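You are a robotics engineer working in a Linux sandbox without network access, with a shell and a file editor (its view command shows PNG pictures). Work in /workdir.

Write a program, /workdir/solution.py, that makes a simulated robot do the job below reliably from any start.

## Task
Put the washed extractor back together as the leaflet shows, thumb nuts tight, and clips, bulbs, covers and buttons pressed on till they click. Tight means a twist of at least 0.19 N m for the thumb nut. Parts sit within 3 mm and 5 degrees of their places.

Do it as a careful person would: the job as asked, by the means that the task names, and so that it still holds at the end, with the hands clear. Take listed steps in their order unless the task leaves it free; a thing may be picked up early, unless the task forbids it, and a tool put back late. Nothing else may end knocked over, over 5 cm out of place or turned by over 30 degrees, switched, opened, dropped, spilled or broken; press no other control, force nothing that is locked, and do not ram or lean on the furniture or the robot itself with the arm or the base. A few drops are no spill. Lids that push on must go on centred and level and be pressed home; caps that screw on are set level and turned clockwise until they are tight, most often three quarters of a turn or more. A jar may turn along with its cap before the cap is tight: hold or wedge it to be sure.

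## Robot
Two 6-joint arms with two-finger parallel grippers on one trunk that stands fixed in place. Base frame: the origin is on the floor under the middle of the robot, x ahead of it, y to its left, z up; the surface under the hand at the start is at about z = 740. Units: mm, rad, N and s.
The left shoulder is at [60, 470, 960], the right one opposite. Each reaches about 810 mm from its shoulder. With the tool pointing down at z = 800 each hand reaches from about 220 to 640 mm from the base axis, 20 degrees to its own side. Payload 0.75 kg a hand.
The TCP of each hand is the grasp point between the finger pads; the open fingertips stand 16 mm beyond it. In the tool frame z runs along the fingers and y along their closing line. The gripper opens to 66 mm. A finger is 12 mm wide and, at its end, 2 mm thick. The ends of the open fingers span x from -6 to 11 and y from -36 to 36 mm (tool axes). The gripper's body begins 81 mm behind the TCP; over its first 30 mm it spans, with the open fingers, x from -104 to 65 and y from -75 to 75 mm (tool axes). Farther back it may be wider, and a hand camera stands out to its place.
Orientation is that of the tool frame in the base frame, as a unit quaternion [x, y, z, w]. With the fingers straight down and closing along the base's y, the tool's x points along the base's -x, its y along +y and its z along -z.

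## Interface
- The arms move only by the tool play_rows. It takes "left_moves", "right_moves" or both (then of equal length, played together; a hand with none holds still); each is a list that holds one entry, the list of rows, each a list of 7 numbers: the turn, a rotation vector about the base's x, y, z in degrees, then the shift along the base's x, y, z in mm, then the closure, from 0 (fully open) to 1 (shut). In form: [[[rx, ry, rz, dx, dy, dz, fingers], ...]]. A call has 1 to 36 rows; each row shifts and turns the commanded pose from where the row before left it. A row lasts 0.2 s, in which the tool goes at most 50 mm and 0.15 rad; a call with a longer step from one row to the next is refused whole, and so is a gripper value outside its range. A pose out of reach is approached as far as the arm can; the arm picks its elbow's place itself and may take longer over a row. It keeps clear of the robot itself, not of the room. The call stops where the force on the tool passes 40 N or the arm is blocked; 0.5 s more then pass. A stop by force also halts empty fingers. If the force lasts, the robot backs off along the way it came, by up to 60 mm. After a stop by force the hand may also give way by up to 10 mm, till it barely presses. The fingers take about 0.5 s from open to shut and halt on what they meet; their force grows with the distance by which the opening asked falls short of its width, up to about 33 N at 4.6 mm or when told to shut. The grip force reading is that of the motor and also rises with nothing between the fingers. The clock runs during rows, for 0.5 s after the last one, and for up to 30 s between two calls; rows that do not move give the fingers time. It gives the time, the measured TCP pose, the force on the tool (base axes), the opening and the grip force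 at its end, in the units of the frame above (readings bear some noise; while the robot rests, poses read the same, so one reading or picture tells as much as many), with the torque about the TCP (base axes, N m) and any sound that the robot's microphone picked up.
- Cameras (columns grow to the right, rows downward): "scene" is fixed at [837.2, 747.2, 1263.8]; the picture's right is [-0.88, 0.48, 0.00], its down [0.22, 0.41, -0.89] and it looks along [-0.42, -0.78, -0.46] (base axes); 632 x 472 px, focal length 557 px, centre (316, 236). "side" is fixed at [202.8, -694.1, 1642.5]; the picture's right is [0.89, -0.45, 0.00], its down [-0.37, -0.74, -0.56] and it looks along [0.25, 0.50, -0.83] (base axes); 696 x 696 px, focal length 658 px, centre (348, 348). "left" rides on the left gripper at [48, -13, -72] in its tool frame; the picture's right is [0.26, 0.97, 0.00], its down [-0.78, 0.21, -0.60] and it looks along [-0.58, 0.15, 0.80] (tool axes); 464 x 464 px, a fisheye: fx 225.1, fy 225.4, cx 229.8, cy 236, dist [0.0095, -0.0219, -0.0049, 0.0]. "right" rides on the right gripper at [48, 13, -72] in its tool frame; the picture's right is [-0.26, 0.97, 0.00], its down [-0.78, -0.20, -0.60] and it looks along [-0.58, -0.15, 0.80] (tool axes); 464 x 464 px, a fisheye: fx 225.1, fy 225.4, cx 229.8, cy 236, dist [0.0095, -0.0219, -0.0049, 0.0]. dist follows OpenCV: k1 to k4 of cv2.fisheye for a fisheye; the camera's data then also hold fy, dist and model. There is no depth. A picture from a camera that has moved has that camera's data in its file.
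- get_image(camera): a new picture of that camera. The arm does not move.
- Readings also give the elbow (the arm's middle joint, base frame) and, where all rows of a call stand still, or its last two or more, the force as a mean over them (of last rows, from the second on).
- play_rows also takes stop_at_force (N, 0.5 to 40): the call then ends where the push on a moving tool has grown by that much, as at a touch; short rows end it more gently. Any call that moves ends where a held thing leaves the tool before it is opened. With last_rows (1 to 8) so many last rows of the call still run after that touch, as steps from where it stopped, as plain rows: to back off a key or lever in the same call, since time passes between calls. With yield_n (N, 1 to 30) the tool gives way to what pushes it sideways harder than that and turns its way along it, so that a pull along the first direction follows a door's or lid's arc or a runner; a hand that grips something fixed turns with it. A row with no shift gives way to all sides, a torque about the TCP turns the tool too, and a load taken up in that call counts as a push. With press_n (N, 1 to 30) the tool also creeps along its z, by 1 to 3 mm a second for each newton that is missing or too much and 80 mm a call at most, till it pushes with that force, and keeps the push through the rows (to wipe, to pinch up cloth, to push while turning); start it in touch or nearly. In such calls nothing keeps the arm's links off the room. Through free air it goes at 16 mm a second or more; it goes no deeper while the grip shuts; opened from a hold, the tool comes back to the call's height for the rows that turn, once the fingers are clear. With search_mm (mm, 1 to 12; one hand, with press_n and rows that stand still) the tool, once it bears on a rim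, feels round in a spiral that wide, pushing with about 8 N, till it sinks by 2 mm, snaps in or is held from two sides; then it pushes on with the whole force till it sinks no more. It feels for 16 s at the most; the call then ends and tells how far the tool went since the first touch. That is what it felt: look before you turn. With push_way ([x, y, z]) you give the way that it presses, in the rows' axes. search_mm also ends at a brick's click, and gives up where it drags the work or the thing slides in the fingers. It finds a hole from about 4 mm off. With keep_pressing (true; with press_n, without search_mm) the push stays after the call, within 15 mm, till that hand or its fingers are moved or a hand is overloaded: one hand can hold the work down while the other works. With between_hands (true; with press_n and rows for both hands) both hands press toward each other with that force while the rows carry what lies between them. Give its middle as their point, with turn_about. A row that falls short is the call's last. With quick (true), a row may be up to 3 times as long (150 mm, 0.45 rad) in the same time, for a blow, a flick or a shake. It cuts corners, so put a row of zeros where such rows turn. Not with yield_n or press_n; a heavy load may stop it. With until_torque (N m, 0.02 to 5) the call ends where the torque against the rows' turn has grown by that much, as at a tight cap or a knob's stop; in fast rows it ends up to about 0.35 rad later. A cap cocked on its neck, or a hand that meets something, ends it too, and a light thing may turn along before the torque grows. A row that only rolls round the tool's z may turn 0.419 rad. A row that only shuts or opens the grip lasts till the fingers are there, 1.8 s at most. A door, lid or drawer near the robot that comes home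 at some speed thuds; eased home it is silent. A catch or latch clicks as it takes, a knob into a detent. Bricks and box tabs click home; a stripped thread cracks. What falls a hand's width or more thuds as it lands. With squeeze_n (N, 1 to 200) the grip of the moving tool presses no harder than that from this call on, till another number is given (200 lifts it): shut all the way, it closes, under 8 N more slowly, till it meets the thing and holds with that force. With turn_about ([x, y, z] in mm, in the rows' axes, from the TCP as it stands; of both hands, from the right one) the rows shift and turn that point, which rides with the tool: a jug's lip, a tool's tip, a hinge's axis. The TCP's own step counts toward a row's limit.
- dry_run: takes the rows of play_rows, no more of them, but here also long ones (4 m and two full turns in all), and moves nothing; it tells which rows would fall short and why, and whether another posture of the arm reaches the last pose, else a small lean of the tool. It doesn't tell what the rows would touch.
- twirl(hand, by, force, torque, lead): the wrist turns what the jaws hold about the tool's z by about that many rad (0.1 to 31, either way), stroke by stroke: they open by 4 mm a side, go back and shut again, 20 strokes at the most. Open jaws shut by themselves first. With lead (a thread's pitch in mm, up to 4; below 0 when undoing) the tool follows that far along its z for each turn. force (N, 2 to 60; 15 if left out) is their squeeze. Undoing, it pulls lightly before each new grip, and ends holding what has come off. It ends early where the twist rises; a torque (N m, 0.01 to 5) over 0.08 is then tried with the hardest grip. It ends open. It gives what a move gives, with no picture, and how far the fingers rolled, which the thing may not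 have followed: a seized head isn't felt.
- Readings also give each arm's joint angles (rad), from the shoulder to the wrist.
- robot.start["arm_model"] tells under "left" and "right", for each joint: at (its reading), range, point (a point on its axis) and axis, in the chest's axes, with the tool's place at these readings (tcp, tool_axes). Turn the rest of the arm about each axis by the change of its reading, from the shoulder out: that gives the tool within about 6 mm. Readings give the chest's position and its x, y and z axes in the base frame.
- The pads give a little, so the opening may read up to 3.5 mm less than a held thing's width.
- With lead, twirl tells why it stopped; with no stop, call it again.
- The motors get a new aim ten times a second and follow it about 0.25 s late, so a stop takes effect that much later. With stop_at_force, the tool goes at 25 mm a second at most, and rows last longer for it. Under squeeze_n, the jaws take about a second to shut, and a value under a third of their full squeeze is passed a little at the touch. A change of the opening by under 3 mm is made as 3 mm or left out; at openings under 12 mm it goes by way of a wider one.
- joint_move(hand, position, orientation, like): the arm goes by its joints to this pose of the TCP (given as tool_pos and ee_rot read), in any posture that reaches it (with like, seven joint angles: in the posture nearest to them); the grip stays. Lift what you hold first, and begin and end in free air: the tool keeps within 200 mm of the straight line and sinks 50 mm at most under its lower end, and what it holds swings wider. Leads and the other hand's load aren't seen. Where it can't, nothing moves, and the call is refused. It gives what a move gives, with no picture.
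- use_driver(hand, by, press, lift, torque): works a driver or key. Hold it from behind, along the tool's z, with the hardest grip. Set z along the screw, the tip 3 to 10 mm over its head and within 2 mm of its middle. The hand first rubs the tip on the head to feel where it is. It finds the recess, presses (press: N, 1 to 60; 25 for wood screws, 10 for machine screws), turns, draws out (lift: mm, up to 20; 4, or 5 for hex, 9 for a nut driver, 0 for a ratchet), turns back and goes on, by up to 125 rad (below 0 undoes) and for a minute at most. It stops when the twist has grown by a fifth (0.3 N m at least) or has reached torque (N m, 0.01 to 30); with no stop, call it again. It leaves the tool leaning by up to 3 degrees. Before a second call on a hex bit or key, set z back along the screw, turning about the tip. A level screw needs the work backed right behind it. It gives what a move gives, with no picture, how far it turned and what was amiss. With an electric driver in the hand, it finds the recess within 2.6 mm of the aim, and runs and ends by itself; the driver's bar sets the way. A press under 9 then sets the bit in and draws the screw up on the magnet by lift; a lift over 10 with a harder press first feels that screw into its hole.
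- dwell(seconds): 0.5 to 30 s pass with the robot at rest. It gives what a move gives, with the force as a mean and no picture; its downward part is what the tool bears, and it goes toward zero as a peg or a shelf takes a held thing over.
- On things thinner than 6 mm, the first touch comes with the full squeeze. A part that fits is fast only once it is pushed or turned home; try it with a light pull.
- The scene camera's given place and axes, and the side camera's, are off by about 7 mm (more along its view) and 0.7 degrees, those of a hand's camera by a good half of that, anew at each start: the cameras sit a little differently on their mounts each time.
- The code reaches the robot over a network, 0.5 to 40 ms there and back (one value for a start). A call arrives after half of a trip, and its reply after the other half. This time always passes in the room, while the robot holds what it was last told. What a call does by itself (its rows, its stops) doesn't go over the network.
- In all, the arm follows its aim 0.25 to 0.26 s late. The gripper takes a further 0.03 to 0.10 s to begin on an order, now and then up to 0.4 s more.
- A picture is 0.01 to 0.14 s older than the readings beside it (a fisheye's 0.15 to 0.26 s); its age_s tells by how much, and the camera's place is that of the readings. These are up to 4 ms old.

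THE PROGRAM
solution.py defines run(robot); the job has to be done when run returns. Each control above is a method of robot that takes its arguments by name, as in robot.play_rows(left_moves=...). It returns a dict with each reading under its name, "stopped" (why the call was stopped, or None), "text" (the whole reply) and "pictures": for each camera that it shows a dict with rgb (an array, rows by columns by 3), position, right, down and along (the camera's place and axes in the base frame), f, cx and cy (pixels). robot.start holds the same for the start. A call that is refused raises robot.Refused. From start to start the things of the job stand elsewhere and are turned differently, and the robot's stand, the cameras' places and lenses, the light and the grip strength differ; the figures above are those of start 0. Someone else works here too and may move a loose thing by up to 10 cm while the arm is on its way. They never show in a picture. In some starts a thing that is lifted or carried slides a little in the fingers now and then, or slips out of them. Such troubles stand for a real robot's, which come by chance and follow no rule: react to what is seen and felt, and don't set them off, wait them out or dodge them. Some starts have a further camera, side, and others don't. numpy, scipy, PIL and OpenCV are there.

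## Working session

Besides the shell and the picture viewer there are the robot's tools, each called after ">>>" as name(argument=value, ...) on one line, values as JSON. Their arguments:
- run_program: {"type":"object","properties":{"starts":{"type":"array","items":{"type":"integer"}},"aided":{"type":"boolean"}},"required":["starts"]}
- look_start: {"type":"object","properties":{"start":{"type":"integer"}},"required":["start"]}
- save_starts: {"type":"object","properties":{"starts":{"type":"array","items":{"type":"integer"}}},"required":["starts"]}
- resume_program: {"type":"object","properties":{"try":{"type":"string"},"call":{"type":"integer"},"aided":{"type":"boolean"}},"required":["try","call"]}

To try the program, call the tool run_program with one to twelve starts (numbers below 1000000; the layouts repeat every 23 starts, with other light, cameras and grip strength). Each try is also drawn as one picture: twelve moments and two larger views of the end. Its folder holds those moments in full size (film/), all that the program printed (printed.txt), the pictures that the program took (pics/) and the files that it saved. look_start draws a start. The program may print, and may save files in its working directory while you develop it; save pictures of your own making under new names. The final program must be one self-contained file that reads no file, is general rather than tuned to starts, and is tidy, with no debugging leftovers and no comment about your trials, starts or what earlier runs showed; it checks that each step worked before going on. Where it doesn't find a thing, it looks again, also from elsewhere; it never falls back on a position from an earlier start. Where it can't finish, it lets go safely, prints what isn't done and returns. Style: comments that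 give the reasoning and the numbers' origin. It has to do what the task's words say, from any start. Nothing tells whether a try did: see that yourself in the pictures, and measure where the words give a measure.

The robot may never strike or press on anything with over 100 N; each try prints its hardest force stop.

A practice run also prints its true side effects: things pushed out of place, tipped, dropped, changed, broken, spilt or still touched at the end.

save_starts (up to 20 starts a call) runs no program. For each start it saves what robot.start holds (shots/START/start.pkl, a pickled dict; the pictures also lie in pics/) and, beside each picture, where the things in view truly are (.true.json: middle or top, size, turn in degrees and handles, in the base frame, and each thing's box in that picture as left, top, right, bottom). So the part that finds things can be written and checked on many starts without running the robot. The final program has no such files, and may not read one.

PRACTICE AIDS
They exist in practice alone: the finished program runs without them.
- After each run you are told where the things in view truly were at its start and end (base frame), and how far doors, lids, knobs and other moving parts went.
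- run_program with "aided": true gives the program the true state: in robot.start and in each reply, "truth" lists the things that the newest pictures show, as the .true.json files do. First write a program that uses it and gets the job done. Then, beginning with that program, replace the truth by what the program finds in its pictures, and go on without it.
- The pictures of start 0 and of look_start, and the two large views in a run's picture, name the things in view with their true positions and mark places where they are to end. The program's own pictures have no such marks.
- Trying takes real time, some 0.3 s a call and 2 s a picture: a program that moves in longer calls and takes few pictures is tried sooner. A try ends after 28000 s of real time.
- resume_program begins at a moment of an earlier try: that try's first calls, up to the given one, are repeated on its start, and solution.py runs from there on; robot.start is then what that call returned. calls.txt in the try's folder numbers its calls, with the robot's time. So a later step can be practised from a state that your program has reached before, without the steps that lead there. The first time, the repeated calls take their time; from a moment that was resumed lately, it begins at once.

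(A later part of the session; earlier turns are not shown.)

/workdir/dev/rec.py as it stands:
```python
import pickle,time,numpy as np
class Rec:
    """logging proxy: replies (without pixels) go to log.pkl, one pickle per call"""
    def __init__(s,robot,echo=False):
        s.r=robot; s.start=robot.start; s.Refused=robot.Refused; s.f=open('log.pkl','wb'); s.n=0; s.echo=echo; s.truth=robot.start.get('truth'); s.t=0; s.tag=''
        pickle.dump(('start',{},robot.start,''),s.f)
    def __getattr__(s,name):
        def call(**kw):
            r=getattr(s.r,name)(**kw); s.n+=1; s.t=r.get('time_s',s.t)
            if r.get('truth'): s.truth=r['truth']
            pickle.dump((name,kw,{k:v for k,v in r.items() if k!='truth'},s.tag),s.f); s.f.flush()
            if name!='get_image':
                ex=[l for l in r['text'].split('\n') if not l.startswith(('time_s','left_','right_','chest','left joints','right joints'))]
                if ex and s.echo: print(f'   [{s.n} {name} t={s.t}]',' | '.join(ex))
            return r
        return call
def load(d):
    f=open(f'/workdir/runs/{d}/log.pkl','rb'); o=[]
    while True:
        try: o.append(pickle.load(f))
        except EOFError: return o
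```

```bash
cd /workdir; ls; ls runs; wc -l src/* dev/*.py tools/*
```

```text
dev
pics
runs
shots
solution.py
src
start0
tools
v
003_start0
004_start10
004_start3
004_start4
005_start10
005_start3
006_start26
  176 src/10_geometry.py
   32 src/20_picture.py
   80 src/40_arm.py
   39 dev/ba_body.py
   35 dev/kin.py
  288 dev/main.py
   21 dev/rec.py
   13 dev/sect.py
   79 dev/vis.py
    2 tools/build.sh
   15 tools/mont.py
   11 tools/truth.py
  791 total
```

```bash
cd /workdir; cat src/10_geometry.py src/20_picture.py src/40_arm.py; cat solution.py
```

```text
import cv2
import numpy as np
from scipy.spatial.transform import Rotation

# ----------------------------------------------------------------------------------------------
# Poses (4 x 4, mm) and the arm's kinematics
# ----------------------------------------------------------------------------------------------

DEG = np.pi / 180
UP = np.array([0.0, 0.0, 1.0])


def rot_x(a):
    c, s = np.cos(a), np.sin(a)
    return np.array([[1, 0, 0], [0, c, -s], [0, s, c]])


def rot_y(a):
    c, s = np.cos(a), np.sin(a)
    return np.array([[c, 0, s], [0, 1, 0], [-s, 0, c]])


def rot_z(a):
    c, s = np.cos(a), np.sin(a)
    return np.array([[c, -s, 0], [s, c, 0], [0, 0, 1]])


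def to_rotvec(R):
    return Rotation.from_matrix(R).as_rotvec()


def from_rotvec(v):
    return cv2.Rodrigues(np.array(v, float))[0]


def pose(R=None, p=(0, 0, 0)):
    T = np.eye(4)
    T[:3, 3] = p
    if R is not None:
        T[:3, :3] = R
    return T


def inverse(T):
    return pose(T[:3, :3].T, -T[:3, :3].T @ T[:3, 3])


def apply(T, points):
    return np.asarray(points, float) @ T[:3, :3].T + T[:3, 3]


def shifted(T, d):
    return pose(T[:3, :3], T[:3, 3] + d)


def raised(T, height):
    return shifted(T, height * UP)


def turned(T, R, about):
    """T after the base-frame rotation R about a point."""
    return pose(R @ T[:3, :3], about + R @ (T[:3, 3] - about))


def small(x):
    """The pose of a shift and a rotation vector."""
    return pose(from_rotvec(x[3:]), x[:3])


def gap(A, B):
    """Shift and rotation vector from A to B, in A's own axes."""
    D = inverse(A) @ B
    return np.r_[D[:3, 3], to_rotvec(D[:3, :3])]


def norm(v):
    return float(np.linalg.norm(v))


def wrap(a, period=2 * np.pi):
    return (a + period / 2) % period - period / 2


def yaw_of(T):
    return np.arctan2(T[1, 0], T[0, 0])


def lean_of(T):
    return np.arccos(np.clip(T[2, 2], -1, 1))


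def tool_axes(heading, tilt):
    """Closing line level; the fingers point down and, by tilt, toward the heading."""
    return rot_z(heading) @ rot_y(np.pi - tilt)


def heading_of(T):
    return np.arctan2(-T[0, 1], T[1, 1])


class Kinematics:
    """Waist, shoulder, elbow and a roll-pitch-roll wrist; all sizes from the robot's arm_model."""

    def __init__(self, model, chest):
        real = [0, 1, 3, 4, 5, 6]  # the third of the seven listed joints does not move
        points, at = np.array(model["point"]) + chest, np.array(model["at"])
        self.limits = np.array(model["range"])[real]
        self.shoulder = points[1]
        self.sense = np.sign(model["axis"][0][2])  # one arm is the mirror image of the other
        upper = points[3] - points[1]
        self.upper, self.fore = norm(upper), norm(points[5] - points[3])
        self.hand = norm(model["tcp"] + chest - points[5])
        out = rot_z(self.sense * at[0])[:, 0]
        self.bend = np.arctan2(upper @ out, upper[2]) - at[1]  # the upper arm is cranked

    def links(self, q):
        """The tool's pose, the joints' axes and a point on each."""
        s = self.sense
        waist = rot_z(s * q[0])
        elbow = self.shoulder + waist @ rot_y(q[1] + self.bend)[:, 2] * self.upper
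        fore = waist @ rot_y(q[1] + q[2])
        wrist = elbow + fore[:, 2] * self.fore
        rolled = fore @ rot_z(s * q[3])
        R = rolled @ rot_y(q[4]) @ rot_z(s * q[5])
        axes = [s * UP, waist[:, 1], waist[:, 1], s * fore[:, 2], rolled[:, 1], s * R[:, 2]]
        points = [self.shoulder, self.shoulder, elbow, wrist, wrist, wrist]
        return pose(R, wrist + R[:, 2] * self.hand), np.array(axes), np.array(points)

    def forward(self, q):
        return self.links(q)[0]

    def jacobian(self, q, point):
        _, axes, points = self.links(q)
        return np.vstack([np.cross(axes, point - points).T, axes.T])

    def wrist(self, T):
        return T[:3, 3] - T[:3, 2] * self.hand - self.shoulder

    def bearing(self, p):
        return np.arctan2(p[1] - self.shoulder[1], p[0] - self.shoulder[0])

    def solve(self, T):
        """Joint angles with the elbow up; a pose too far away gives the stretched arm."""
        w, a, b, s = self.wrist(T), self.upper, self.fore, self.sense
        bearing = np.arctan2(w[1], w[0])
        elbow = np.arccos(np.clip((w @ w - a * a - b * b) / (2 * a * b), -1, 1))
        lift = np.arctan2(np.hypot(w[0], w[1]), w[2]) - np.arctan2(b * np.sin(elbow), a + b * np.cos(elbow))
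        M = (rot_z(bearing) @ rot_y(lift + elbow)).T @ T[:3, :3]
        return np.array([s * bearing, lift - self.bend, elbow + self.bend, s * np.arctan2(M[1, 2], M[0, 2]),
                         np.arccos(np.clip(M[2, 2], -1, 1)), s * np.arctan2(M[2, 1], -M[2, 0])])

    def straight(self, A, B, step=25.0):
        """Poses along a line from A to B, without A."""
        d, w = B[:3, 3] - A[:3, 3], to_rotvec(B[:3, :3] @ A[:3, :3].T)
        n = int(max(norm(d) / step, norm(w) / 0.1)) + 1
        return [pose(from_rotvec(w * t) @ A[:3, :3], A[:3, 3] + d * t) for t in np.arange(1, n + 1) / n]

    def swing(self, A, B):
        """Poses from A to B, without A, with the wrist going round the shoulder. Such a way stays
        in reach, keeps a held part level and never winds the last joint past its end."""
        ends, tilts = [], []
        for T in (A, B):
            w = self.wrist(T)
            bearing = np.arctan2(w[1], w[0])
            ends.append(np.array([np.hypot(w[0], w[1]), w[2], bearing, wrap(heading_of(T) - bearing)]))
            tilts.append(rot_z(-heading_of(T)) @ T[:3, :3])
        change, tip = ends[1] - ends[0], to_rotvec(tilts[1] @ tilts[0].T)
        turn = np.hypot(change[2] + change[3], norm(tip))
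        length = norm([change[0], change[1], change[2] * max(ends[0][0], ends[1][0])]) + self.hand * norm(tip)
        n, out = int(max(length / 35, turn / 0.12)) + 1, []
        for t in np.arange(1, n + 1) / n:
            r, z, bearing, roll = ends[0] + t * change
            R = rot_z(bearing + roll) @ from_rotvec(tip * t) @ tilts[0]
            out.append(pose(R, self.shoulder + [r * np.cos(bearing), r * np.sin(bearing), z] + R[:, 2] * self.hand))
        return out


# ----------------------------------------------------------------------------------------------
# Pictures
# ----------------------------------------------------------------------------------------------

class Picture:
    """A hand camera's fisheye picture. Points are given in the camera's frame."""

    def __init__(self, data):
        self.rgb = np.asarray(data["rgb"], np.float32)
        self.focal = np.array([data["f"], data.get("fy", data["f"])])
        self.centre = np.array([data["cx"], data["cy"]])
        self.dist = np.array(data["dist"])
        axes = np.array([data["right"], data["down"], data["along"]]).T
        self.given = pose(Rotation.from_matrix(axes).as_matrix(), data["position"])

    def _stretch(self, angle):
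        a, k = np.minimum(angle * angle, 1.7), self.dist
        return 1 + a * (k[0] + a * (k[1] + a * (k[2] + a * k[3])))

    def project(self, P):
        r = np.hypot(P[..., 0], P[..., 1]) + 1e-9
        angle = np.arctan2(r, P[..., 2])
        return P[..., :2] * (angle * self._stretch(angle) / r)[..., None] * self.focal + self.centre

    def ray(self, uv):
        x = (np.asarray(uv, float) - self.centre) / self.focal
        angle = r = np.hypot(x[..., 0], x[..., 1]) + 1e-9
        for _ in range(6):
            angle = r / self._stretch(angle)
        return np.concatenate([x * (np.sin(angle) / r)[..., None], np.cos(angle)[..., None]], -1)


# ----------------------------------------------------------------------------------------------
# One arm: readings, calibration and motion
# ----------------------------------------------------------------------------------------------

FULL_OPENING = 66.0
# Half the angle by which each joint's command can move before friction lets the joint follow.
DEAD_BAND = np.array([0.32, 1.0, 0.38, 0.17, 0.15, 0.3]) * DEG


class Arm:
    def __init__(self, robot, name):
        self.robot, self.name = robot, name
        start = robot.start
        self.kin = Kinematics(start["arm_model"][name], np.array(start["chest position"]).round())
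        self.offsets = np.zeros(6)  # true joint angles less the read ones
        self.slack = np.zeros(6)  # where in its dead band each joint's command stands
        self.closure = 0.0
        self.read(start)
        self.given_mount = inverse(self.kin.forward(self.q)) @ Picture(start["pictures"][name]).given
        self.mount = self.given_mount.copy()  # the camera's true pose in the tool frame

    def read(self, reply):
        name = self.name
        self.q = self.kin.solve(pose(Rotation.from_quat(reply[name + "_ee_rot"]).as_matrix(), reply[name + "_tool_pos"]))
        self.width = reply[name + "_width"]
        self.force = np.array(reply[name + "_wrist_force"])
        self.reply = reply

    @property
    def pose(self):
        return self.kin.forward(self.q + self.offsets)

    def joints_for(self, T):
        return self.kin.solve(T) - self.offsets

    def look(self):
        picture = Picture(self.robot.get_image(camera=self.name)["pictures"][self.name])
        self.q = picture.q = self.kin.solve(picture.given @ inverse(self.given_mount))
        picture.tool, picture.width = self.pose, self.width
        picture.pose = picture.tool @ self.mount
        return picture

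    def play(self, rows, **options):
        self.read(self.robot.play_rows(**{self.name + "_moves": [rows]}, **options))
        return self.reply

    def still(self, count):
        return [[0, 0, 0, 0, 0, 0, self.closure]] * count

    def follow(self, path, rest=1, **options):
        """Take the tool through true poses. Each joint's command runs ahead of the joint by its
        dead band, so that the joint turns round when the path does."""
        q, slack, rows = self.q, self.slack, []
        command = self.kin.forward(q + slack)
        for T in path:
            goal = self.joints_for(T)
            slack = np.where(np.abs(goal - q) > 0.03 * DEG, np.sign(goal - q) * DEAD_BAND, slack)
            q, target = goal, self.kin.forward(goal + slack)
            shift, turn = target[:3, 3] - command[:3, 3], to_rotvec(target[:3, :3] @ command[:3, :3].T)
            n = int(max(norm(shift) / 49, norm(turn) / 0.148)) + 1
            rows += [[*(turn / DEG / n).tolist(), *(shift / n).tolist(), self.closure]] * n
            command = target
        rows += self.still(rest)
        for first in range(0, len(rows), 36):
            if self.play(rows[first:first + 36], **options)["stopped"]:
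                break
        self.slack = np.clip(slack + (q - self.q) * (len(path) < 4), -DEAD_BAND, DEAD_BAND)
        return self.reply

    def line(self, T, step=25.0, **options):
        return self.follow(self.kin.straight(self.pose, T, step), **options)

    def swing(self, T, **options):
        return self.follow(self.kin.swing(self.pose, T), **options)

    def grip(self, opening, rest=3, **options):
        self.closure = float(np.clip(1 - opening / FULL_OPENING, 0, 1))
        return self.play(self.still(rest), **options)

import os; os.environ['OPENBLAS_NUM_THREADS']='1'
import sys; sys.path.insert(0,'/workdir/dev')
from main import *
from rec import Rec
import pickle
def run(robot):
    robot=Rec(robot,True); a=Arm(robot,'right'); k=a.kin; cmd=[k.forward(a.q)]; out=[]
    def go(q,n=1,rest=1,tag=''):
        T=k.forward(q); d=T[:3,3]-cmd[0][:3,3]; w=to_rotvec(T[:3,:3]@cmd[0][:3,:3].T)
        a.play([[*(w/DEG/n).tolist(),*(d/n).tolist(),0]]*n+a.still(rest)); cmd[0]=T
        out.append((tag,q.copy(),a.q.copy(),np.delete(a.reply['right_joint angles'],2),a.reply['right_tool_pos'],a.reply.get('right_mean force'),a.reply['time_s']))
    for r in(400,560):
        q=k.solve(pose(tool_axes(.7,0),k.shoulder+[r*np.cos(.7),r*np.sin(.7),-90]))
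        go(q,12,1,'big')
        for i in range(3): go(q,1,4,'rest')
        for j,st in((0,.2),(1,.5),(2,.25),(4,.15)):
            for sg in [1]*5+[-1]*8+[1]*3:
                q=q.copy(); q[j]+=sg*st*DEG; go(q,1,1,f'j{j}')
        for i in range(2): go(q,1,4,'rest')
    pickle.dump(out,open('out.pkl','wb'))
```

```bash
cd /workdir; cat > /tmp/a.py <<'E'
import pickle,numpy as np
np.set_printoptions(precision=2,suppress=True,linewidth=200)
o=pickle.load(open('runs/006_start26/out.pkl','rb'))
for i,(tag,qc,q,qj,p,f,t) in enumerate(o[:72]):
    print(f'{tag:4s} t{t:5.1f}', 'cmd',np.degrees(qc-o[0][1]) [[0,1,2,4]],'q',np.degrees(q-o[0][1]), p)
E
python3 /tmp/a.py
```

```text
big  t  3.1 cmd [0. 0. 0. 0.] q [-0.45 -0.87 -0.02  1.27  0.87 -0.62] [364.3, -212.8, 876.2]
rest t  4.7 cmd [0. 0. 0. 0.] q [-0.45 -0.87  0.04  1.27  0.81 -0.62] [364.2, -212.9, 875.9]
rest t  6.2 cmd [0. 0. 0. 0.] q [-0.46 -0.79  0.04  1.32  0.84 -0.66] [364.0, -213.0, 875.4]
rest t  7.7 cmd [0. 0. 0. 0.] q [-0.47 -0.81  0.1   1.32  0.79 -0.67] [363.9, -213.2, 875.2]
j0   t  8.6 cmd [0.2 0.  0.  0. ] q [-0.48 -0.82  0.14  1.32  0.76 -0.68] [363.8, -213.3, 875.1]
j0   t  9.5 cmd [0.4 0.  0.  0. ] q [-0.46 -0.78  0.23  1.27  0.52 -0.75] [364.0, -213.2, 874.4]
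j0   t 10.4 cmd [0.6 0.  0.  0. ] q [-0.14 -0.76  0.22  1.28  0.89 -0.83] [361.6, -212.2, 874.4]
j0   t 11.3 cmd [0.8 0.  0.  0. ] q [ 0.03 -0.75  0.21  1.28  0.87 -0.77] [360.9, -211.3, 874.3]
j0   t 12.2 cmd [1. 0. 0. 0.] q [ 0.04 -0.8   0.28  1.66  0.75 -0.96] [360.2, -210.3, 874.4]
j0   t 13.2 cmd [0.8 0.  0.  0. ] q [ 0.05 -0.8   0.3   1.66  0.73 -1.2 ] [360.1, -210.3, 874.3]
j0   t 14.1 cmd [0.6 0.  0.  0. ] q [ 0.05 -0.79  0.31  1.66  0.71 -1.31] [360.1, -210.3, 874.2]
j0   t 15.0 cmd [0.4 0.  0.  0. ] q [ 0.11 -0.78  0.3   1.49  0.63 -1.17] [360.4, -210.2, 874.1]
j0   t 15.9 cmd [0.2 0.  0.  0. ] q [-0.14 -0.72  0.28  1.62  0.56 -1.26] [361.5, -211.0, 873.8]
j0   t 16.8 cmd [0. 0. 0. 0.] q [-0.29 -0.75  0.37  1.49  0.54 -1.21] [362.1, -212.4, 873.6]
j0   t 17.7 cmd [-0.2  0.   0.   0. ] q [-0.52 -0.72  0.33  1.58  0.41 -1.38] [363.5, -213.0, 873.6]
j0   t 18.6 cmd [-0.4  0.   0.   0. ] q [-0.7  -0.79  0.45  1.53  0.62 -1.27] [363.3, -214.9, 873.6]
j0   t 19.6 cmd [-0.6  0.   0.   0. ] q [-0.78 -0.79  0.48  1.37  0.51 -1.16] [364.1, -215.6, 873.4]
j0   t 20.5 cmd [-0.4  0.   0.   0. ] q [-0.81 -0.73  0.41  1.41  0.63 -1.21] [364.1, -215.7, 873.3]
j0   t 21.4 cmd [-0.2  0.   0.   0. ] q [-0.82 -0.74  0.42  1.41  0.63 -1.22] [364.1, -215.8, 873.3]
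j0   t 22.3 cmd [0. 0. 0. 0.] q [-0.83 -0.74  0.45  1.41  0.61 -1.23] [364.1, -215.9, 873.2]
j1   t 23.2 cmd [0.  0.5 0.  0. ] q [-0.84 -0.6   0.43  1.45  0.59 -1.27] [364.0, -215.9, 872.3]
j1   t 24.1 cmd [0. 1. 0. 0.] q [-0.83  0.04  0.5   1.34  0.65 -1.2 ] [362.9, -217.1, 867.6]
j1   t 25.0 cmd [0.  1.5 0.  0. ] q [-0.8   0.35  0.43  1.39  0.52 -1.2 ] [363.0, -216.6, 865.8]
j1   t 25.9 cmd [0. 2. 0. 0.] q [-0.8   1.03  0.42  1.44  0.67 -1.23] [361.6, -217.5, 861.1]
j1   t 26.9 cmd [0.  2.5 0.  0. ] q [-0.81  1.36  0.42  1.45  0.34 -1.26] [362.1, -217.2, 858.8]
j1   t 27.8 cmd [0. 2. 0. 0.] q [-0.79  1.31  0.46  1.37  0.87 -1.18] [360.6, -218.5, 859.1]
j1   t 28.9 cmd [0.  1.5 0.  0. ] q [-0.78  1.32  0.46  1.41  0.6  -1.2 ] [361.2, -217.8, 859.0]
j1   t 29.8 cmd [0. 1. 0. 0.] q [-0.77  1.18  0.53  1.36  0.56 -1.17] [361.2, -217.9, 859.6]
j1   t 30.7 cmd [0.  0.5 0.  0. ] q [-0.77  0.63  0.46  1.57  0.63 -1.16] [361.7, -216.7, 863.7]
j1   t 31.6 cmd [0. 0. 0. 0.] q [-0.77  0.16  0.34  1.38  0.8  -1.16] [362.8, -216.5, 867.5]
j1   t 32.5 cmd [ 0.  -0.5  0.   0. ] q [-0.75 -0.29  0.47  1.5   0.71 -1.06] [362.6, -216.0, 870.0]
j1   t 33.4 cmd [ 0. -1.  0.  0.] q [-0.76 -0.76  0.46  1.32  0.76 -1.12] [363.5, -216.1, 873.3]
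j1   t 34.4 cmd [ 0.  -1.5  0.   0. ] q [-0.73 -1.38  0.5   1.48  0.68 -1.13] [363.8, -215.0, 877.4]
j1   t 35.3 cmd [ 0. -1.  0.  0.] q [-0.74 -1.41  0.53  1.44  0.58 -1.15] [364.1, -215.0, 877.5]
j1   t 36.2 cmd [ 0.  -0.5  0.   0. ] q [-0.78 -1.39  0.48  1.44  0.61 -1.19] [364.4, -215.1, 877.6]
j1   t 37.1 cmd [0. 0. 0. 0.] q [-0.77 -1.23  0.47  1.44  0.45 -1.18] [364.6, -214.8, 876.5]
j2   t 38.0 cmd [0.   0.   0.25 0.  ] q [-0.74 -1.    0.49  1.41  0.82 -1.13] [363.2, -215.8, 874.8]
j2   t 38.9 cmd [0.  0.  0.5 0. ] q [-0.73 -1.    0.61  1.41  0.7  -1.13] [362.9, -216.0, 874.3]
j2   t 39.8 cmd [0.   0.   0.75 0.  ] q [-0.76 -1.01  1.09  1.46  0.34 -1.19] [361.6, -217.1, 872.2]
j2   t 40.8 cmd [0. 0. 1. 0.] q [-0.71 -0.92  1.05  1.38  0.8  -1.1 ] [360.4, -218.0, 871.8]
j2   t 41.7 cmd [0.   0.   1.25 0.  ] q [-0.71 -0.83  1.28  1.34  0.74 -1.08] [359.4, -218.9, 870.2]
j2   t 42.6 cmd [0. 0. 1. 0.] q [-0.73 -0.9   1.48  1.39  0.72 -1.13] [358.6, -219.6, 869.8]
j2   t 43.5 cmd [0.   0.   0.75 0.  ] q [-0.7  -0.88  1.49  1.26  0.72 -1.14] [358.6, -219.8, 869.6]
j2   t 44.4 cmd [0.  0.  0.5 0. ] q [-0.7  -0.87  1.43  1.56  0.44 -1.05] [359.1, -218.3, 869.8]
j2   t 45.3 cmd [0.   0.   0.25 0.  ] q [-0.69 -0.86  1.24  1.55  0.63 -1.03] [359.5, -217.9, 870.6]
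j2   t 46.2 cmd [0. 0. 0. 0.] q [-0.69 -0.88  0.87  1.46  0.79 -1.12] [361.0, -217.0, 872.3]
j2   t 47.1 cmd [ 0.    0.   -0.25  0.  ] q [-0.69 -0.75  0.38  1.37  0.94 -1.17] [363.0, -215.7, 873.6]
j2   t 48.0 cmd [ 0.   0.  -0.5  0. ] q [-0.67 -0.71  0.28  1.62  0.93 -1.14] [362.9, -214.6, 873.8]
j2   t 49.0 cmd [ 0.    0.   -0.75  0.  ] q [-0.69 -0.72 -0.09  1.53  1.09 -1.14] [364.5, -213.8, 875.5]
j2   t 49.9 cmd [ 0.   0.  -0.5  0. ] q [-0.71 -0.77 -0.04  1.57  0.83 -1.18] [365.0, -213.4, 875.6]
j2   t 50.8 cmd [ 0.    0.   -0.25  0.  ] q [-0.67 -0.76 -0.04  1.48  0.6  -1.1 ] [365.6, -212.9, 875.5]
j2   t 51.7 cmd [0. 0. 0. 0.] q [-0.7  -0.78  0.27  1.57  0.54 -1.29] [364.3, -213.9, 874.3]
j4   t 52.6 cmd [0.   0.   0.   0.15] q [-0.66 -0.7   0.19  1.49  0.68 -1.21] [364.2, -214.0, 874.1]
j4   t 53.5 cmd [0.  0.  0.  0.3] q [-0.64 -0.74  0.32  1.53  0.7  -1.22] [363.4, -214.3, 873.8]
j4   t 54.4 cmd [0.   0.   0.   0.45] q [-0.64 -0.75  0.36  1.53  0.67 -1.22] [363.3, -214.4, 873.7]
j4   t 55.4 cmd [0.  0.  0.  0.6] q [-0.68 -0.72  0.28  1.54  1.07 -1.25] [362.7, -215.2, 873.8]
j4   t 56.3 cmd [0.   0.   0.   0.75] q [-0.68 -0.72  0.28  1.54  1.07 -1.25] [362.7, -215.2, 873.8]
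j4   t 57.2 cmd [0.  0.  0.  0.6] q [-0.68 -0.73  0.32  1.54  1.04 -1.25] [362.6, -215.3, 873.7]
j4   t 58.1 cmd [0.   0.   0.   0.45] q [-0.63 -0.71  0.31  1.45  1.18 -1.16] [362.2, -215.5, 873.6]
j4   t 59.0 cmd [0.  0.  0.  0.3] q [-0.65 -0.72  0.33  1.45  1.17 -1.17] [362.2, -215.6, 873.6]
j4   t 59.9 cmd [0.   0.   0.   0.15] q [-0.66 -0.73  0.34  1.41  0.7  -1.17] [363.6, -214.8, 873.6]
j4   t 60.8 cmd [0. 0. 0. 0.] q [-0.65 -0.73  0.37  1.41  0.68 -1.16] [363.5, -214.8, 873.5]
j4   t 61.8 cmd [ 0.    0.    0.   -0.15] q [-0.65 -0.73  0.37  1.41  0.68 -1.16] [363.5, -214.8, 873.5]
j4   t 62.7 cmd [ 0.   0.   0.  -0.3] q [-0.65 -0.73  0.37  1.41  0.68 -1.16] [363.5, -214.8, 873.5]
j4   t 63.6 cmd [ 0.    0.    0.   -0.45] q [-0.6  -0.74  0.38  1.23  0.24 -1.13] [364.7, -214.0, 873.5]
j4   t 64.5 cmd [ 0.   0.   0.  -0.3] q [-0.61 -0.73  0.36  1.23  0.24 -1.13] [364.8, -214.0, 873.5]
j4   t 65.4 cmd [ 0.    0.    0.   -0.15] q [-0.6  -0.72  0.44  1.23  0.16 -1.13] [364.6, -214.1, 873.1]
j4   t 66.3 cmd [0. 0. 0. 0.] q [-0.65 -0.62  0.33  1.32  0.75 -1.22] [363.5, -215.1, 872.9]
rest t 67.8 cmd [0. 0. 0. 0.] q [-0.65 -0.62  0.33  1.32  0.75 -1.22] [363.5, -215.1, 872.9]
rest t 69.3 cmd [0. 0. 0. 0.] q [-0.65 -0.62  0.33  1.32  0.75 -1.22] [363.5, -215.1, 872.9]
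big  t 72.5 cmd [  0.    31.02 -54.33  23.31] q [ -0.43  30.46 -52.87   1.08  23.37  -0.74] [484.3, -113.2, 868.0]
rest t 74.0 cmd [  0.    31.02 -54.33  23.31] q [ -0.43  30.49 -52.95   1.08  23.42  -0.73] [484.4, -113.1, 868.1]
```

```bash
cd /workdir
cat dev/vis.py dev/ba_body.py dev/rec.py dev/sect.py tools/mont.py tools/truth.py tools/build.sh
```

```text
import numpy as np, cv2
from kin import *
class View:
    def __init__(s,c):
        s.rgb=c['rgb']; s.img=c['rgb'].astype(np.float32)
        s.f=np.array([c['f'],c.get('fy',c['f'])]); s.c=np.array([c['cx'],c['cy']]); s.k=c.get('dist')
        R=np.array([c['right'],c['down'],c['along']]).T
        s.T=pose(Rot.from_matrix(R).as_matrix(),c['position'])
    def proj(s,P):
        P=np.asarray(P,float)
        if s.k is None: return P[...,:2]/P[...,2:]*s.f+s.c
        r=np.hypot(P[...,0],P[...,1])+1e-9; t=np.arctan2(r,P[...,2]); t2=np.minimum(t*t,1.7); k=s.k
        return P[...,:2]*(t*(1+t2*(k[0]+t2*(k[1]+t2*(k[2]+t2*k[3]))))/r)[...,None]*s.f+s.c
    def ray(s,uv):
        x=(np.asarray(uv,float)-s.c)/s.f
        if s.k is None:
            d=np.concatenate([x,np.ones(x.shape[:-1]+(1,))],-1); return d/np.linalg.norm(d,axis=-1,keepdims=True)
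        rd=np.hypot(x[...,0],x[...,1])+1e-12; t=rd.copy(); k=s.k
        for _ in range(8):
            t2=np.minimum(t*t,1.7); t=rd/(1+t2*(k[0]+t2*(k[1]+t2*(k[2]+t2*k[3]))))
        return np.concatenate([x*(np.sin(t)/rd)[...,None],np.cos(t)[...,None]],-1)
    def at(s,uv,img=None):
        uv=np.asarray(uv,np.float32)
        return cv2.remap(s.img if img is None else img,uv[...,0],uv[...,1],cv2.INTER_LINEAR)
def ap(T,P): return np.asarray(P)@T[:3,:3].T+T[:3,3]
def ortho(v,Tco,z,x0,x1,y0,y1,res):
    X,Y=np.meshgrid(np.arange(x0,x1,res),np.arange(y1,y0,-res))
    uv=v.proj(ap(Tco,np.stack([X,Y,np.full_like(X,z)],-1))).astype(np.float32)
    return cv2.remap(v.rgb,uv[...,0],uv[...,1],cv2.INTER_CUBIC)
def load(png):
    import json
    c=json.load(open(png[:-4]+'.json')); c['rgb']=cv2.imread(png)[...,::-1].copy(); return View(c)

# ---- edges: arrays (n,6): point, tangent; the face lies left of the tangent seen from above
def line(a,b,step=4.,trim=2.):
    a,b=np.array(a,float),np.array(b,float); L=np.linalg.norm(b-a); t=(b-a)/L
    n=step if isinstance(step,int) else max(2,int((L-2*trim)/step)+1)
    s=np.linspace(trim,L-trim,n)[:,None]
    return np.hstack([a+s*t,np.tile(t,(n,1))])
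def circle(x,y,z,r,n):
    a=(np.arange(n)+.5)*2*np.pi/n; c,s=np.cos(a),np.sin(a)
    return np.stack([x+r*c,y+r*s,z+0*a,-s,c,0*a],1)
def rect(x,y,z,w,h,nx,ny,trim=2.):
    c=[(x-w/2,y-h/2,z),(x+w/2,y-h/2,z),(x+w/2,y+h/2,z),(x-w/2,y+h/2,z)]
    return np.vstack([line(c[i],c[(i+1)%4],(nx,ny)[i%2],trim) for i in range(4)])
def flip(e): return e*[1,1,1,-1,-1,-1]
def normals(v,T,E):
    P=ap(T,E[:,:3]); uv=v.proj(P); t=v.proj(P+.2*E[:,3:6]@T[:3,:3].T)-uv
    t/=np.linalg.norm(t,axis=1,keepdims=True)+1e-9
    return P,uv,np.stack([t[:,1],-t[:,0]],1),t     # normal points to the face
def search(v,img,uv,n,t,reach,bad=None):
    s=np.arange(-reach-1,reach+1.01,.5)
    g=uv[:,None]+s[None,:,None]*n[:,None]
    p=sum(v.at(g+k*t[:,None],img) for k in(-.8,0,.8))/3
    d=(p[:,3:]-p[:,:-3])/1.5; sm=(s[3:]+s[:-3])/2
    pk=(d[:,1:-1]>=d[:,:-2])&(d[:,1:-1]>d[:,2:])
    sc=np.where(pk,np.maximum(d[:,1:-1],0)**.5*np.exp(-.5*(sm[1:-1]/reach)**2),0)
    i=sc.argmax(1)+1; r=np.arange(len(uv)); a,b,c=d[r,i-1],d[r,i],d[r,i+1]
    off=sm[i]+.25*(a-c)/np.minimum(a-2*b+c,-1e-6)
    ok=sc.max(1)>0
    if bad is not None: ok&=v.at(uv[None],bad)[0]<.01
    return np.where(ok,off,0),np.where(ok,b,0)
def darkmask(v):
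    g=cv2.GaussianBlur(v.img.max(2),(0,0),1.5); m=(g<62).astype(np.uint8)
    m=cv2.morphologyEx(m,cv2.MORPH_OPEN,np.ones((3,3)))
    n,l,st,_=cv2.connectedComponentsWithStats(m); big=np.isin(l,[i for i in range(1,n) if st[i,4]>3000])
    return cv2.dilate(big.astype(np.uint8),np.ones((11,11))).astype(np.float32)
def jac(v,P,n):
    J=np.stack([((v.proj(P+.05*e)-v.proj(P-.05*e))*n).sum(1)*10 for e in np.eye(3)],1)
    return J
def fit(v,T,E,img,bad,reaches=(14,10,7,5,3,2,2)):
    for reach in reaches:
        P,uv,n,t=normals(v,T,E); off,st=search(v,img,uv,n,t,reach,bad)
        J=jac(v,P,n); J=np.hstack([J,np.cross(P,J)]); w0=np.clip((st-3)/12,0,1); x=np.zeros(6)
        for k in(1,.5,.3,.2):
            w=w0/(1+((off-J@x)/max(reach*k,.5))**2)**2
            x=np.linalg.solve(J.T@(J*w[:,None])+np.diag([.01]*3+[100]*3),J.T@(w*off))
        T=pose(ex(x[3:]),x[:3])@T
    return T,off-J@x,w
import sys,glob,pickle; sys.path.insert(0,'/workdir/dev')
from vis import *
np.set_printoptions(suppress=True,precision=2,linewidth=200)
par=dict(hy=32.3,hr=54.5,wy=32.3,ww=84.,wh=114.4,px=62.,py=-82.7,pw=64.,ph=38.,b0=-12.,b1=-50.,b2=-88.,by=-80.,br=13.4,hx=0.,W=360.,H=226.,cx=0.,bias=-0.29)
def model(p):
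    return np.vstack([rect(p['cx'],0,0,p['W'],p['H'],60,40),flip(circle(p['hx'],p['hy'],0,p['hr'],60)),flip(rect(120,p['wy'],0,p['ww'],p['wh'],16,22)),flip(rect(-120,p['wy'],0,p['ww'],p['wh'],16,22)),
      flip(rect(p['px'],p['py'],0,p['pw'],p['ph'],14,8))]+[flip(circle(p[k],p['by'],0,p['br'],24)) for k in('b0','b1','b2')])
data=[]
for s in (3,4,10):
    d=pickle.load(open(f'/workdir/runs/004_start{s}/log.pkl','rb')); b=d['body']
    B=pose(Rz(np.radians(b['yaw'])),b['centre'][:2]+[790])
    for e in d['log']:
        if 'pic' in e:
            v=View(e['pic']); v.g=v.img.min(2); v.bad=darkmask(v); del v.img
            data.append(dict(s=s,e=e,v=v,B=B,T=inv(v.T)@B))
E=model(par)
for d in data:
    v=d['v']; best=None
    for k in range(12):
        rng=np.random.default_rng(k); T0=pose(ex(rng.normal(0,.025,3)*(k>0)),rng.normal(0,4,3)*(k>0))@d['T']
        T,r,w=fit(v,T0,E,v.g,v.bad,(20,14,10,7,5,3,2,2))
        if best is None or w.sum()>best[0]: best=(w.sum(),T)
    d['T']=best[1]; d['w']=best[0]
print(np.array([d['w'] for d in data]).round())
good=[d for d in data if d['w']>100]; N=list(par)
for it in range(6):
    E=model(par); dE=[(model({**par,k:par[k]+.01})-E)[:,:3]*100 for k in N]
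    H=np.zeros((len(N),)*2); g=np.zeros(len(N)); rs=[]
    for d in good:
        v=d['v']; d['T'],_,_=fit(v,d['T'],E,v.g,v.bad,(2,2)); T=d['T']
        P,uv,n,t=normals(v,T,E); off,st=search(v,v.g,uv,n,t,2,v.bad); off=off-par['bias']
        J=jac(v,P,n); A=np.hstack([J,np.cross(P,J)]); Bm=np.stack([(J*(x@T[:3,:3].T)).sum(1) for x in dE],1); Bm[:,-1]=1
        w=np.clip((st-3)/12,0,1)/(1+(off/.6)**2)**2; W=w[:,None]
        K=np.linalg.solve(A.T@(A*W),A.T@(Bm*W)); Bp=Bm-A@K
        H+=Bp.T@(Bp*W); g+=Bp.T@(w*off); rs.append(np.sqrt((w*off**2).sum()/w.sum()))
    x=np.linalg.solve(H,g)
    for k,a in zip(N,x): par[k]+=a
print({k:round(float(a),2) for k,a in par.items()},np.mean(rs))
pickle.dump([dict(s=d['s'],h=d['e']['h'],r=d['e']['r'],cmd=d['e']['cmd'],pic=d['e']['pic'],T=d['T'],B=d['B'],w=d['w']) for d in data],open('/workdir/dev/cal.pkl','wb'))
import pickle,time,numpy as np
class Rec:
    """logging proxy: replies (without pixels) go to log.pkl, one pickle per call"""
    def __init__(s,robot,echo=False):
        s.r=robot; s.start=robot.start; s.Refused=robot.Refused; s.f=open('log.pkl','wb'); s.n=0; s.echo=echo; s.truth=robot.start.get('truth'); s.t=0; s.tag=''
        pickle.dump(('start',{},robot.start,''),s.f)
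    def __getattr__(s,name):
        def call(**kw):
            r=getattr(s.r,name)(**kw); s.n+=1; s.t=r.get('time_s',s.t)
            if r.get('truth'): s.truth=r['truth']
            pickle.dump((name,kw,{k:v for k,v in r.items() if k!='truth'},s.tag),s.f); s.f.flush()
            if name!='get_image':
                ex=[l for l in r['text'].split('\n') if not l.startswith(('time_s','left_','right_','chest','left joints','right joints'))]
                if ex and s.echo: print(f'   [{s.n} {name} t={s.t}]',' | '.join(ex))
            return r
        return call
def load(d):
    f=open(f'/workdir/runs/{d}/log.pkl','rb'); o=[]
    while True:
        try: o.append(pickle.load(f))
        except EOFError: return o
from vis import *
def section(v,Tco,x,y,z0,z1,half,res=.125,grid=5):
    """picture projected on the vertical plane through (x,y) that faces the camera"""
    C=inv(Tco)[:3,3]; d=np.array([x,y])-C[:2]; el=np.degrees(np.arctan2(C[2]-(z0+z1)/2,np.linalg.norm(d))); d/=np.linalg.norm(d); u=np.array([d[1],-d[0]])
    U,Z=np.meshgrid(np.arange(-half,half,res),np.arange(z1,z0,-res))
    uv=v.proj(ap(Tco,np.stack([x+U*u[0],y+U*u[1],Z],-1))).astype(np.float32)
    im=cv2.remap(v.rgb[...,::-1],uv[...,0],uv[...,1],cv2.INTER_LANCZOS4).copy()
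    for z in range(int(np.ceil(z0/grid))*grid,int(z1)+1,grid):
        r=int(round((z1-z)/res)); cv2.line(im,(0,r),(14,r),(255,0,255)); cv2.putText(im,str(z),(16,r+4),0,.35,(255,0,255))
        for a in range(-int(half//grid)*grid,int(half)+1,grid): cv2.circle(im,(int(round((a+half)/res)),r),1,(255,0,255),-1)
    cv2.putText(im,'el%d'%el,(im.shape[1]-50,14),0,.45,(0,0,255)); return im
def visible(v,Tco,P,bad):
    uv=v.proj(ap(Tco,P)); return (np.linalg.norm(uv-v.c,axis=1)<225).all() and v.at(uv[None],bad).max()<.01
import cv2,numpy as np,sys,os
def mont(files,out,cols=3,size=640,crop=None):
    t=[]
    for f in files:
        im=cv2.imread(f) if isinstance(f,str) else f
        if crop: im=im[crop[1]:crop[3],crop[0]:crop[2]]
        im=cv2.resize(im,(size,int(size*im.shape[0]/im.shape[1])),interpolation=cv2.INTER_CUBIC)
        if isinstance(f,str): cv2.putText(im,os.path.basename(f)[:-4],(5,20),0,.6,(0,0,255),2)
        t.append(im)
    h=max(a.shape[0] for a in t)
    t=[np.pad(a,((0,h-a.shape[0]),(0,0),(0,0))) for a in t]
    while len(t)%cols: t.append(np.zeros_like(t[0]))
    cv2.imwrite(out,np.vstack([np.hstack(t[i:i+cols]) for i in range(0,len(t),cols)]))
if __name__=='__main__':
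    mont(sys.argv[4:],sys.argv[1],int(sys.argv[2]),int(sys.argv[3]))
import json,glob,sys
def truth(s):
    out={}
    for f in glob.glob(f'/workdir/shots/{s}/pics/*.true.json'):
        for t in json.load(open(f))['things']:
            out[(t['name'],tuple(t['centre']))]=t
    return sorted(out.values(),key=lambda t:(t['name'],t['centre'][1]))
if __name__=='__main__':
    for s in sys.argv[1:]:
        print('--',s,[f.split('_')[-1][:-4] for f in glob.glob(f'/workdir/shots/{s}/pics/*.png')])
        for t in truth(s): print('  ',t['name'],t['centre'],t['size'],t['yaw'],t['tilt'],t['foot_top_z'],{k:v for k,v in t.items() if k not in('name','centre','size','yaw','tilt','foot_top_z','box')})
#!/bin/bash
cd /workdir; cat src/*.py > dev/main.py; python3 -c "import sys; sys.path.insert(0,'dev'); import main"
```

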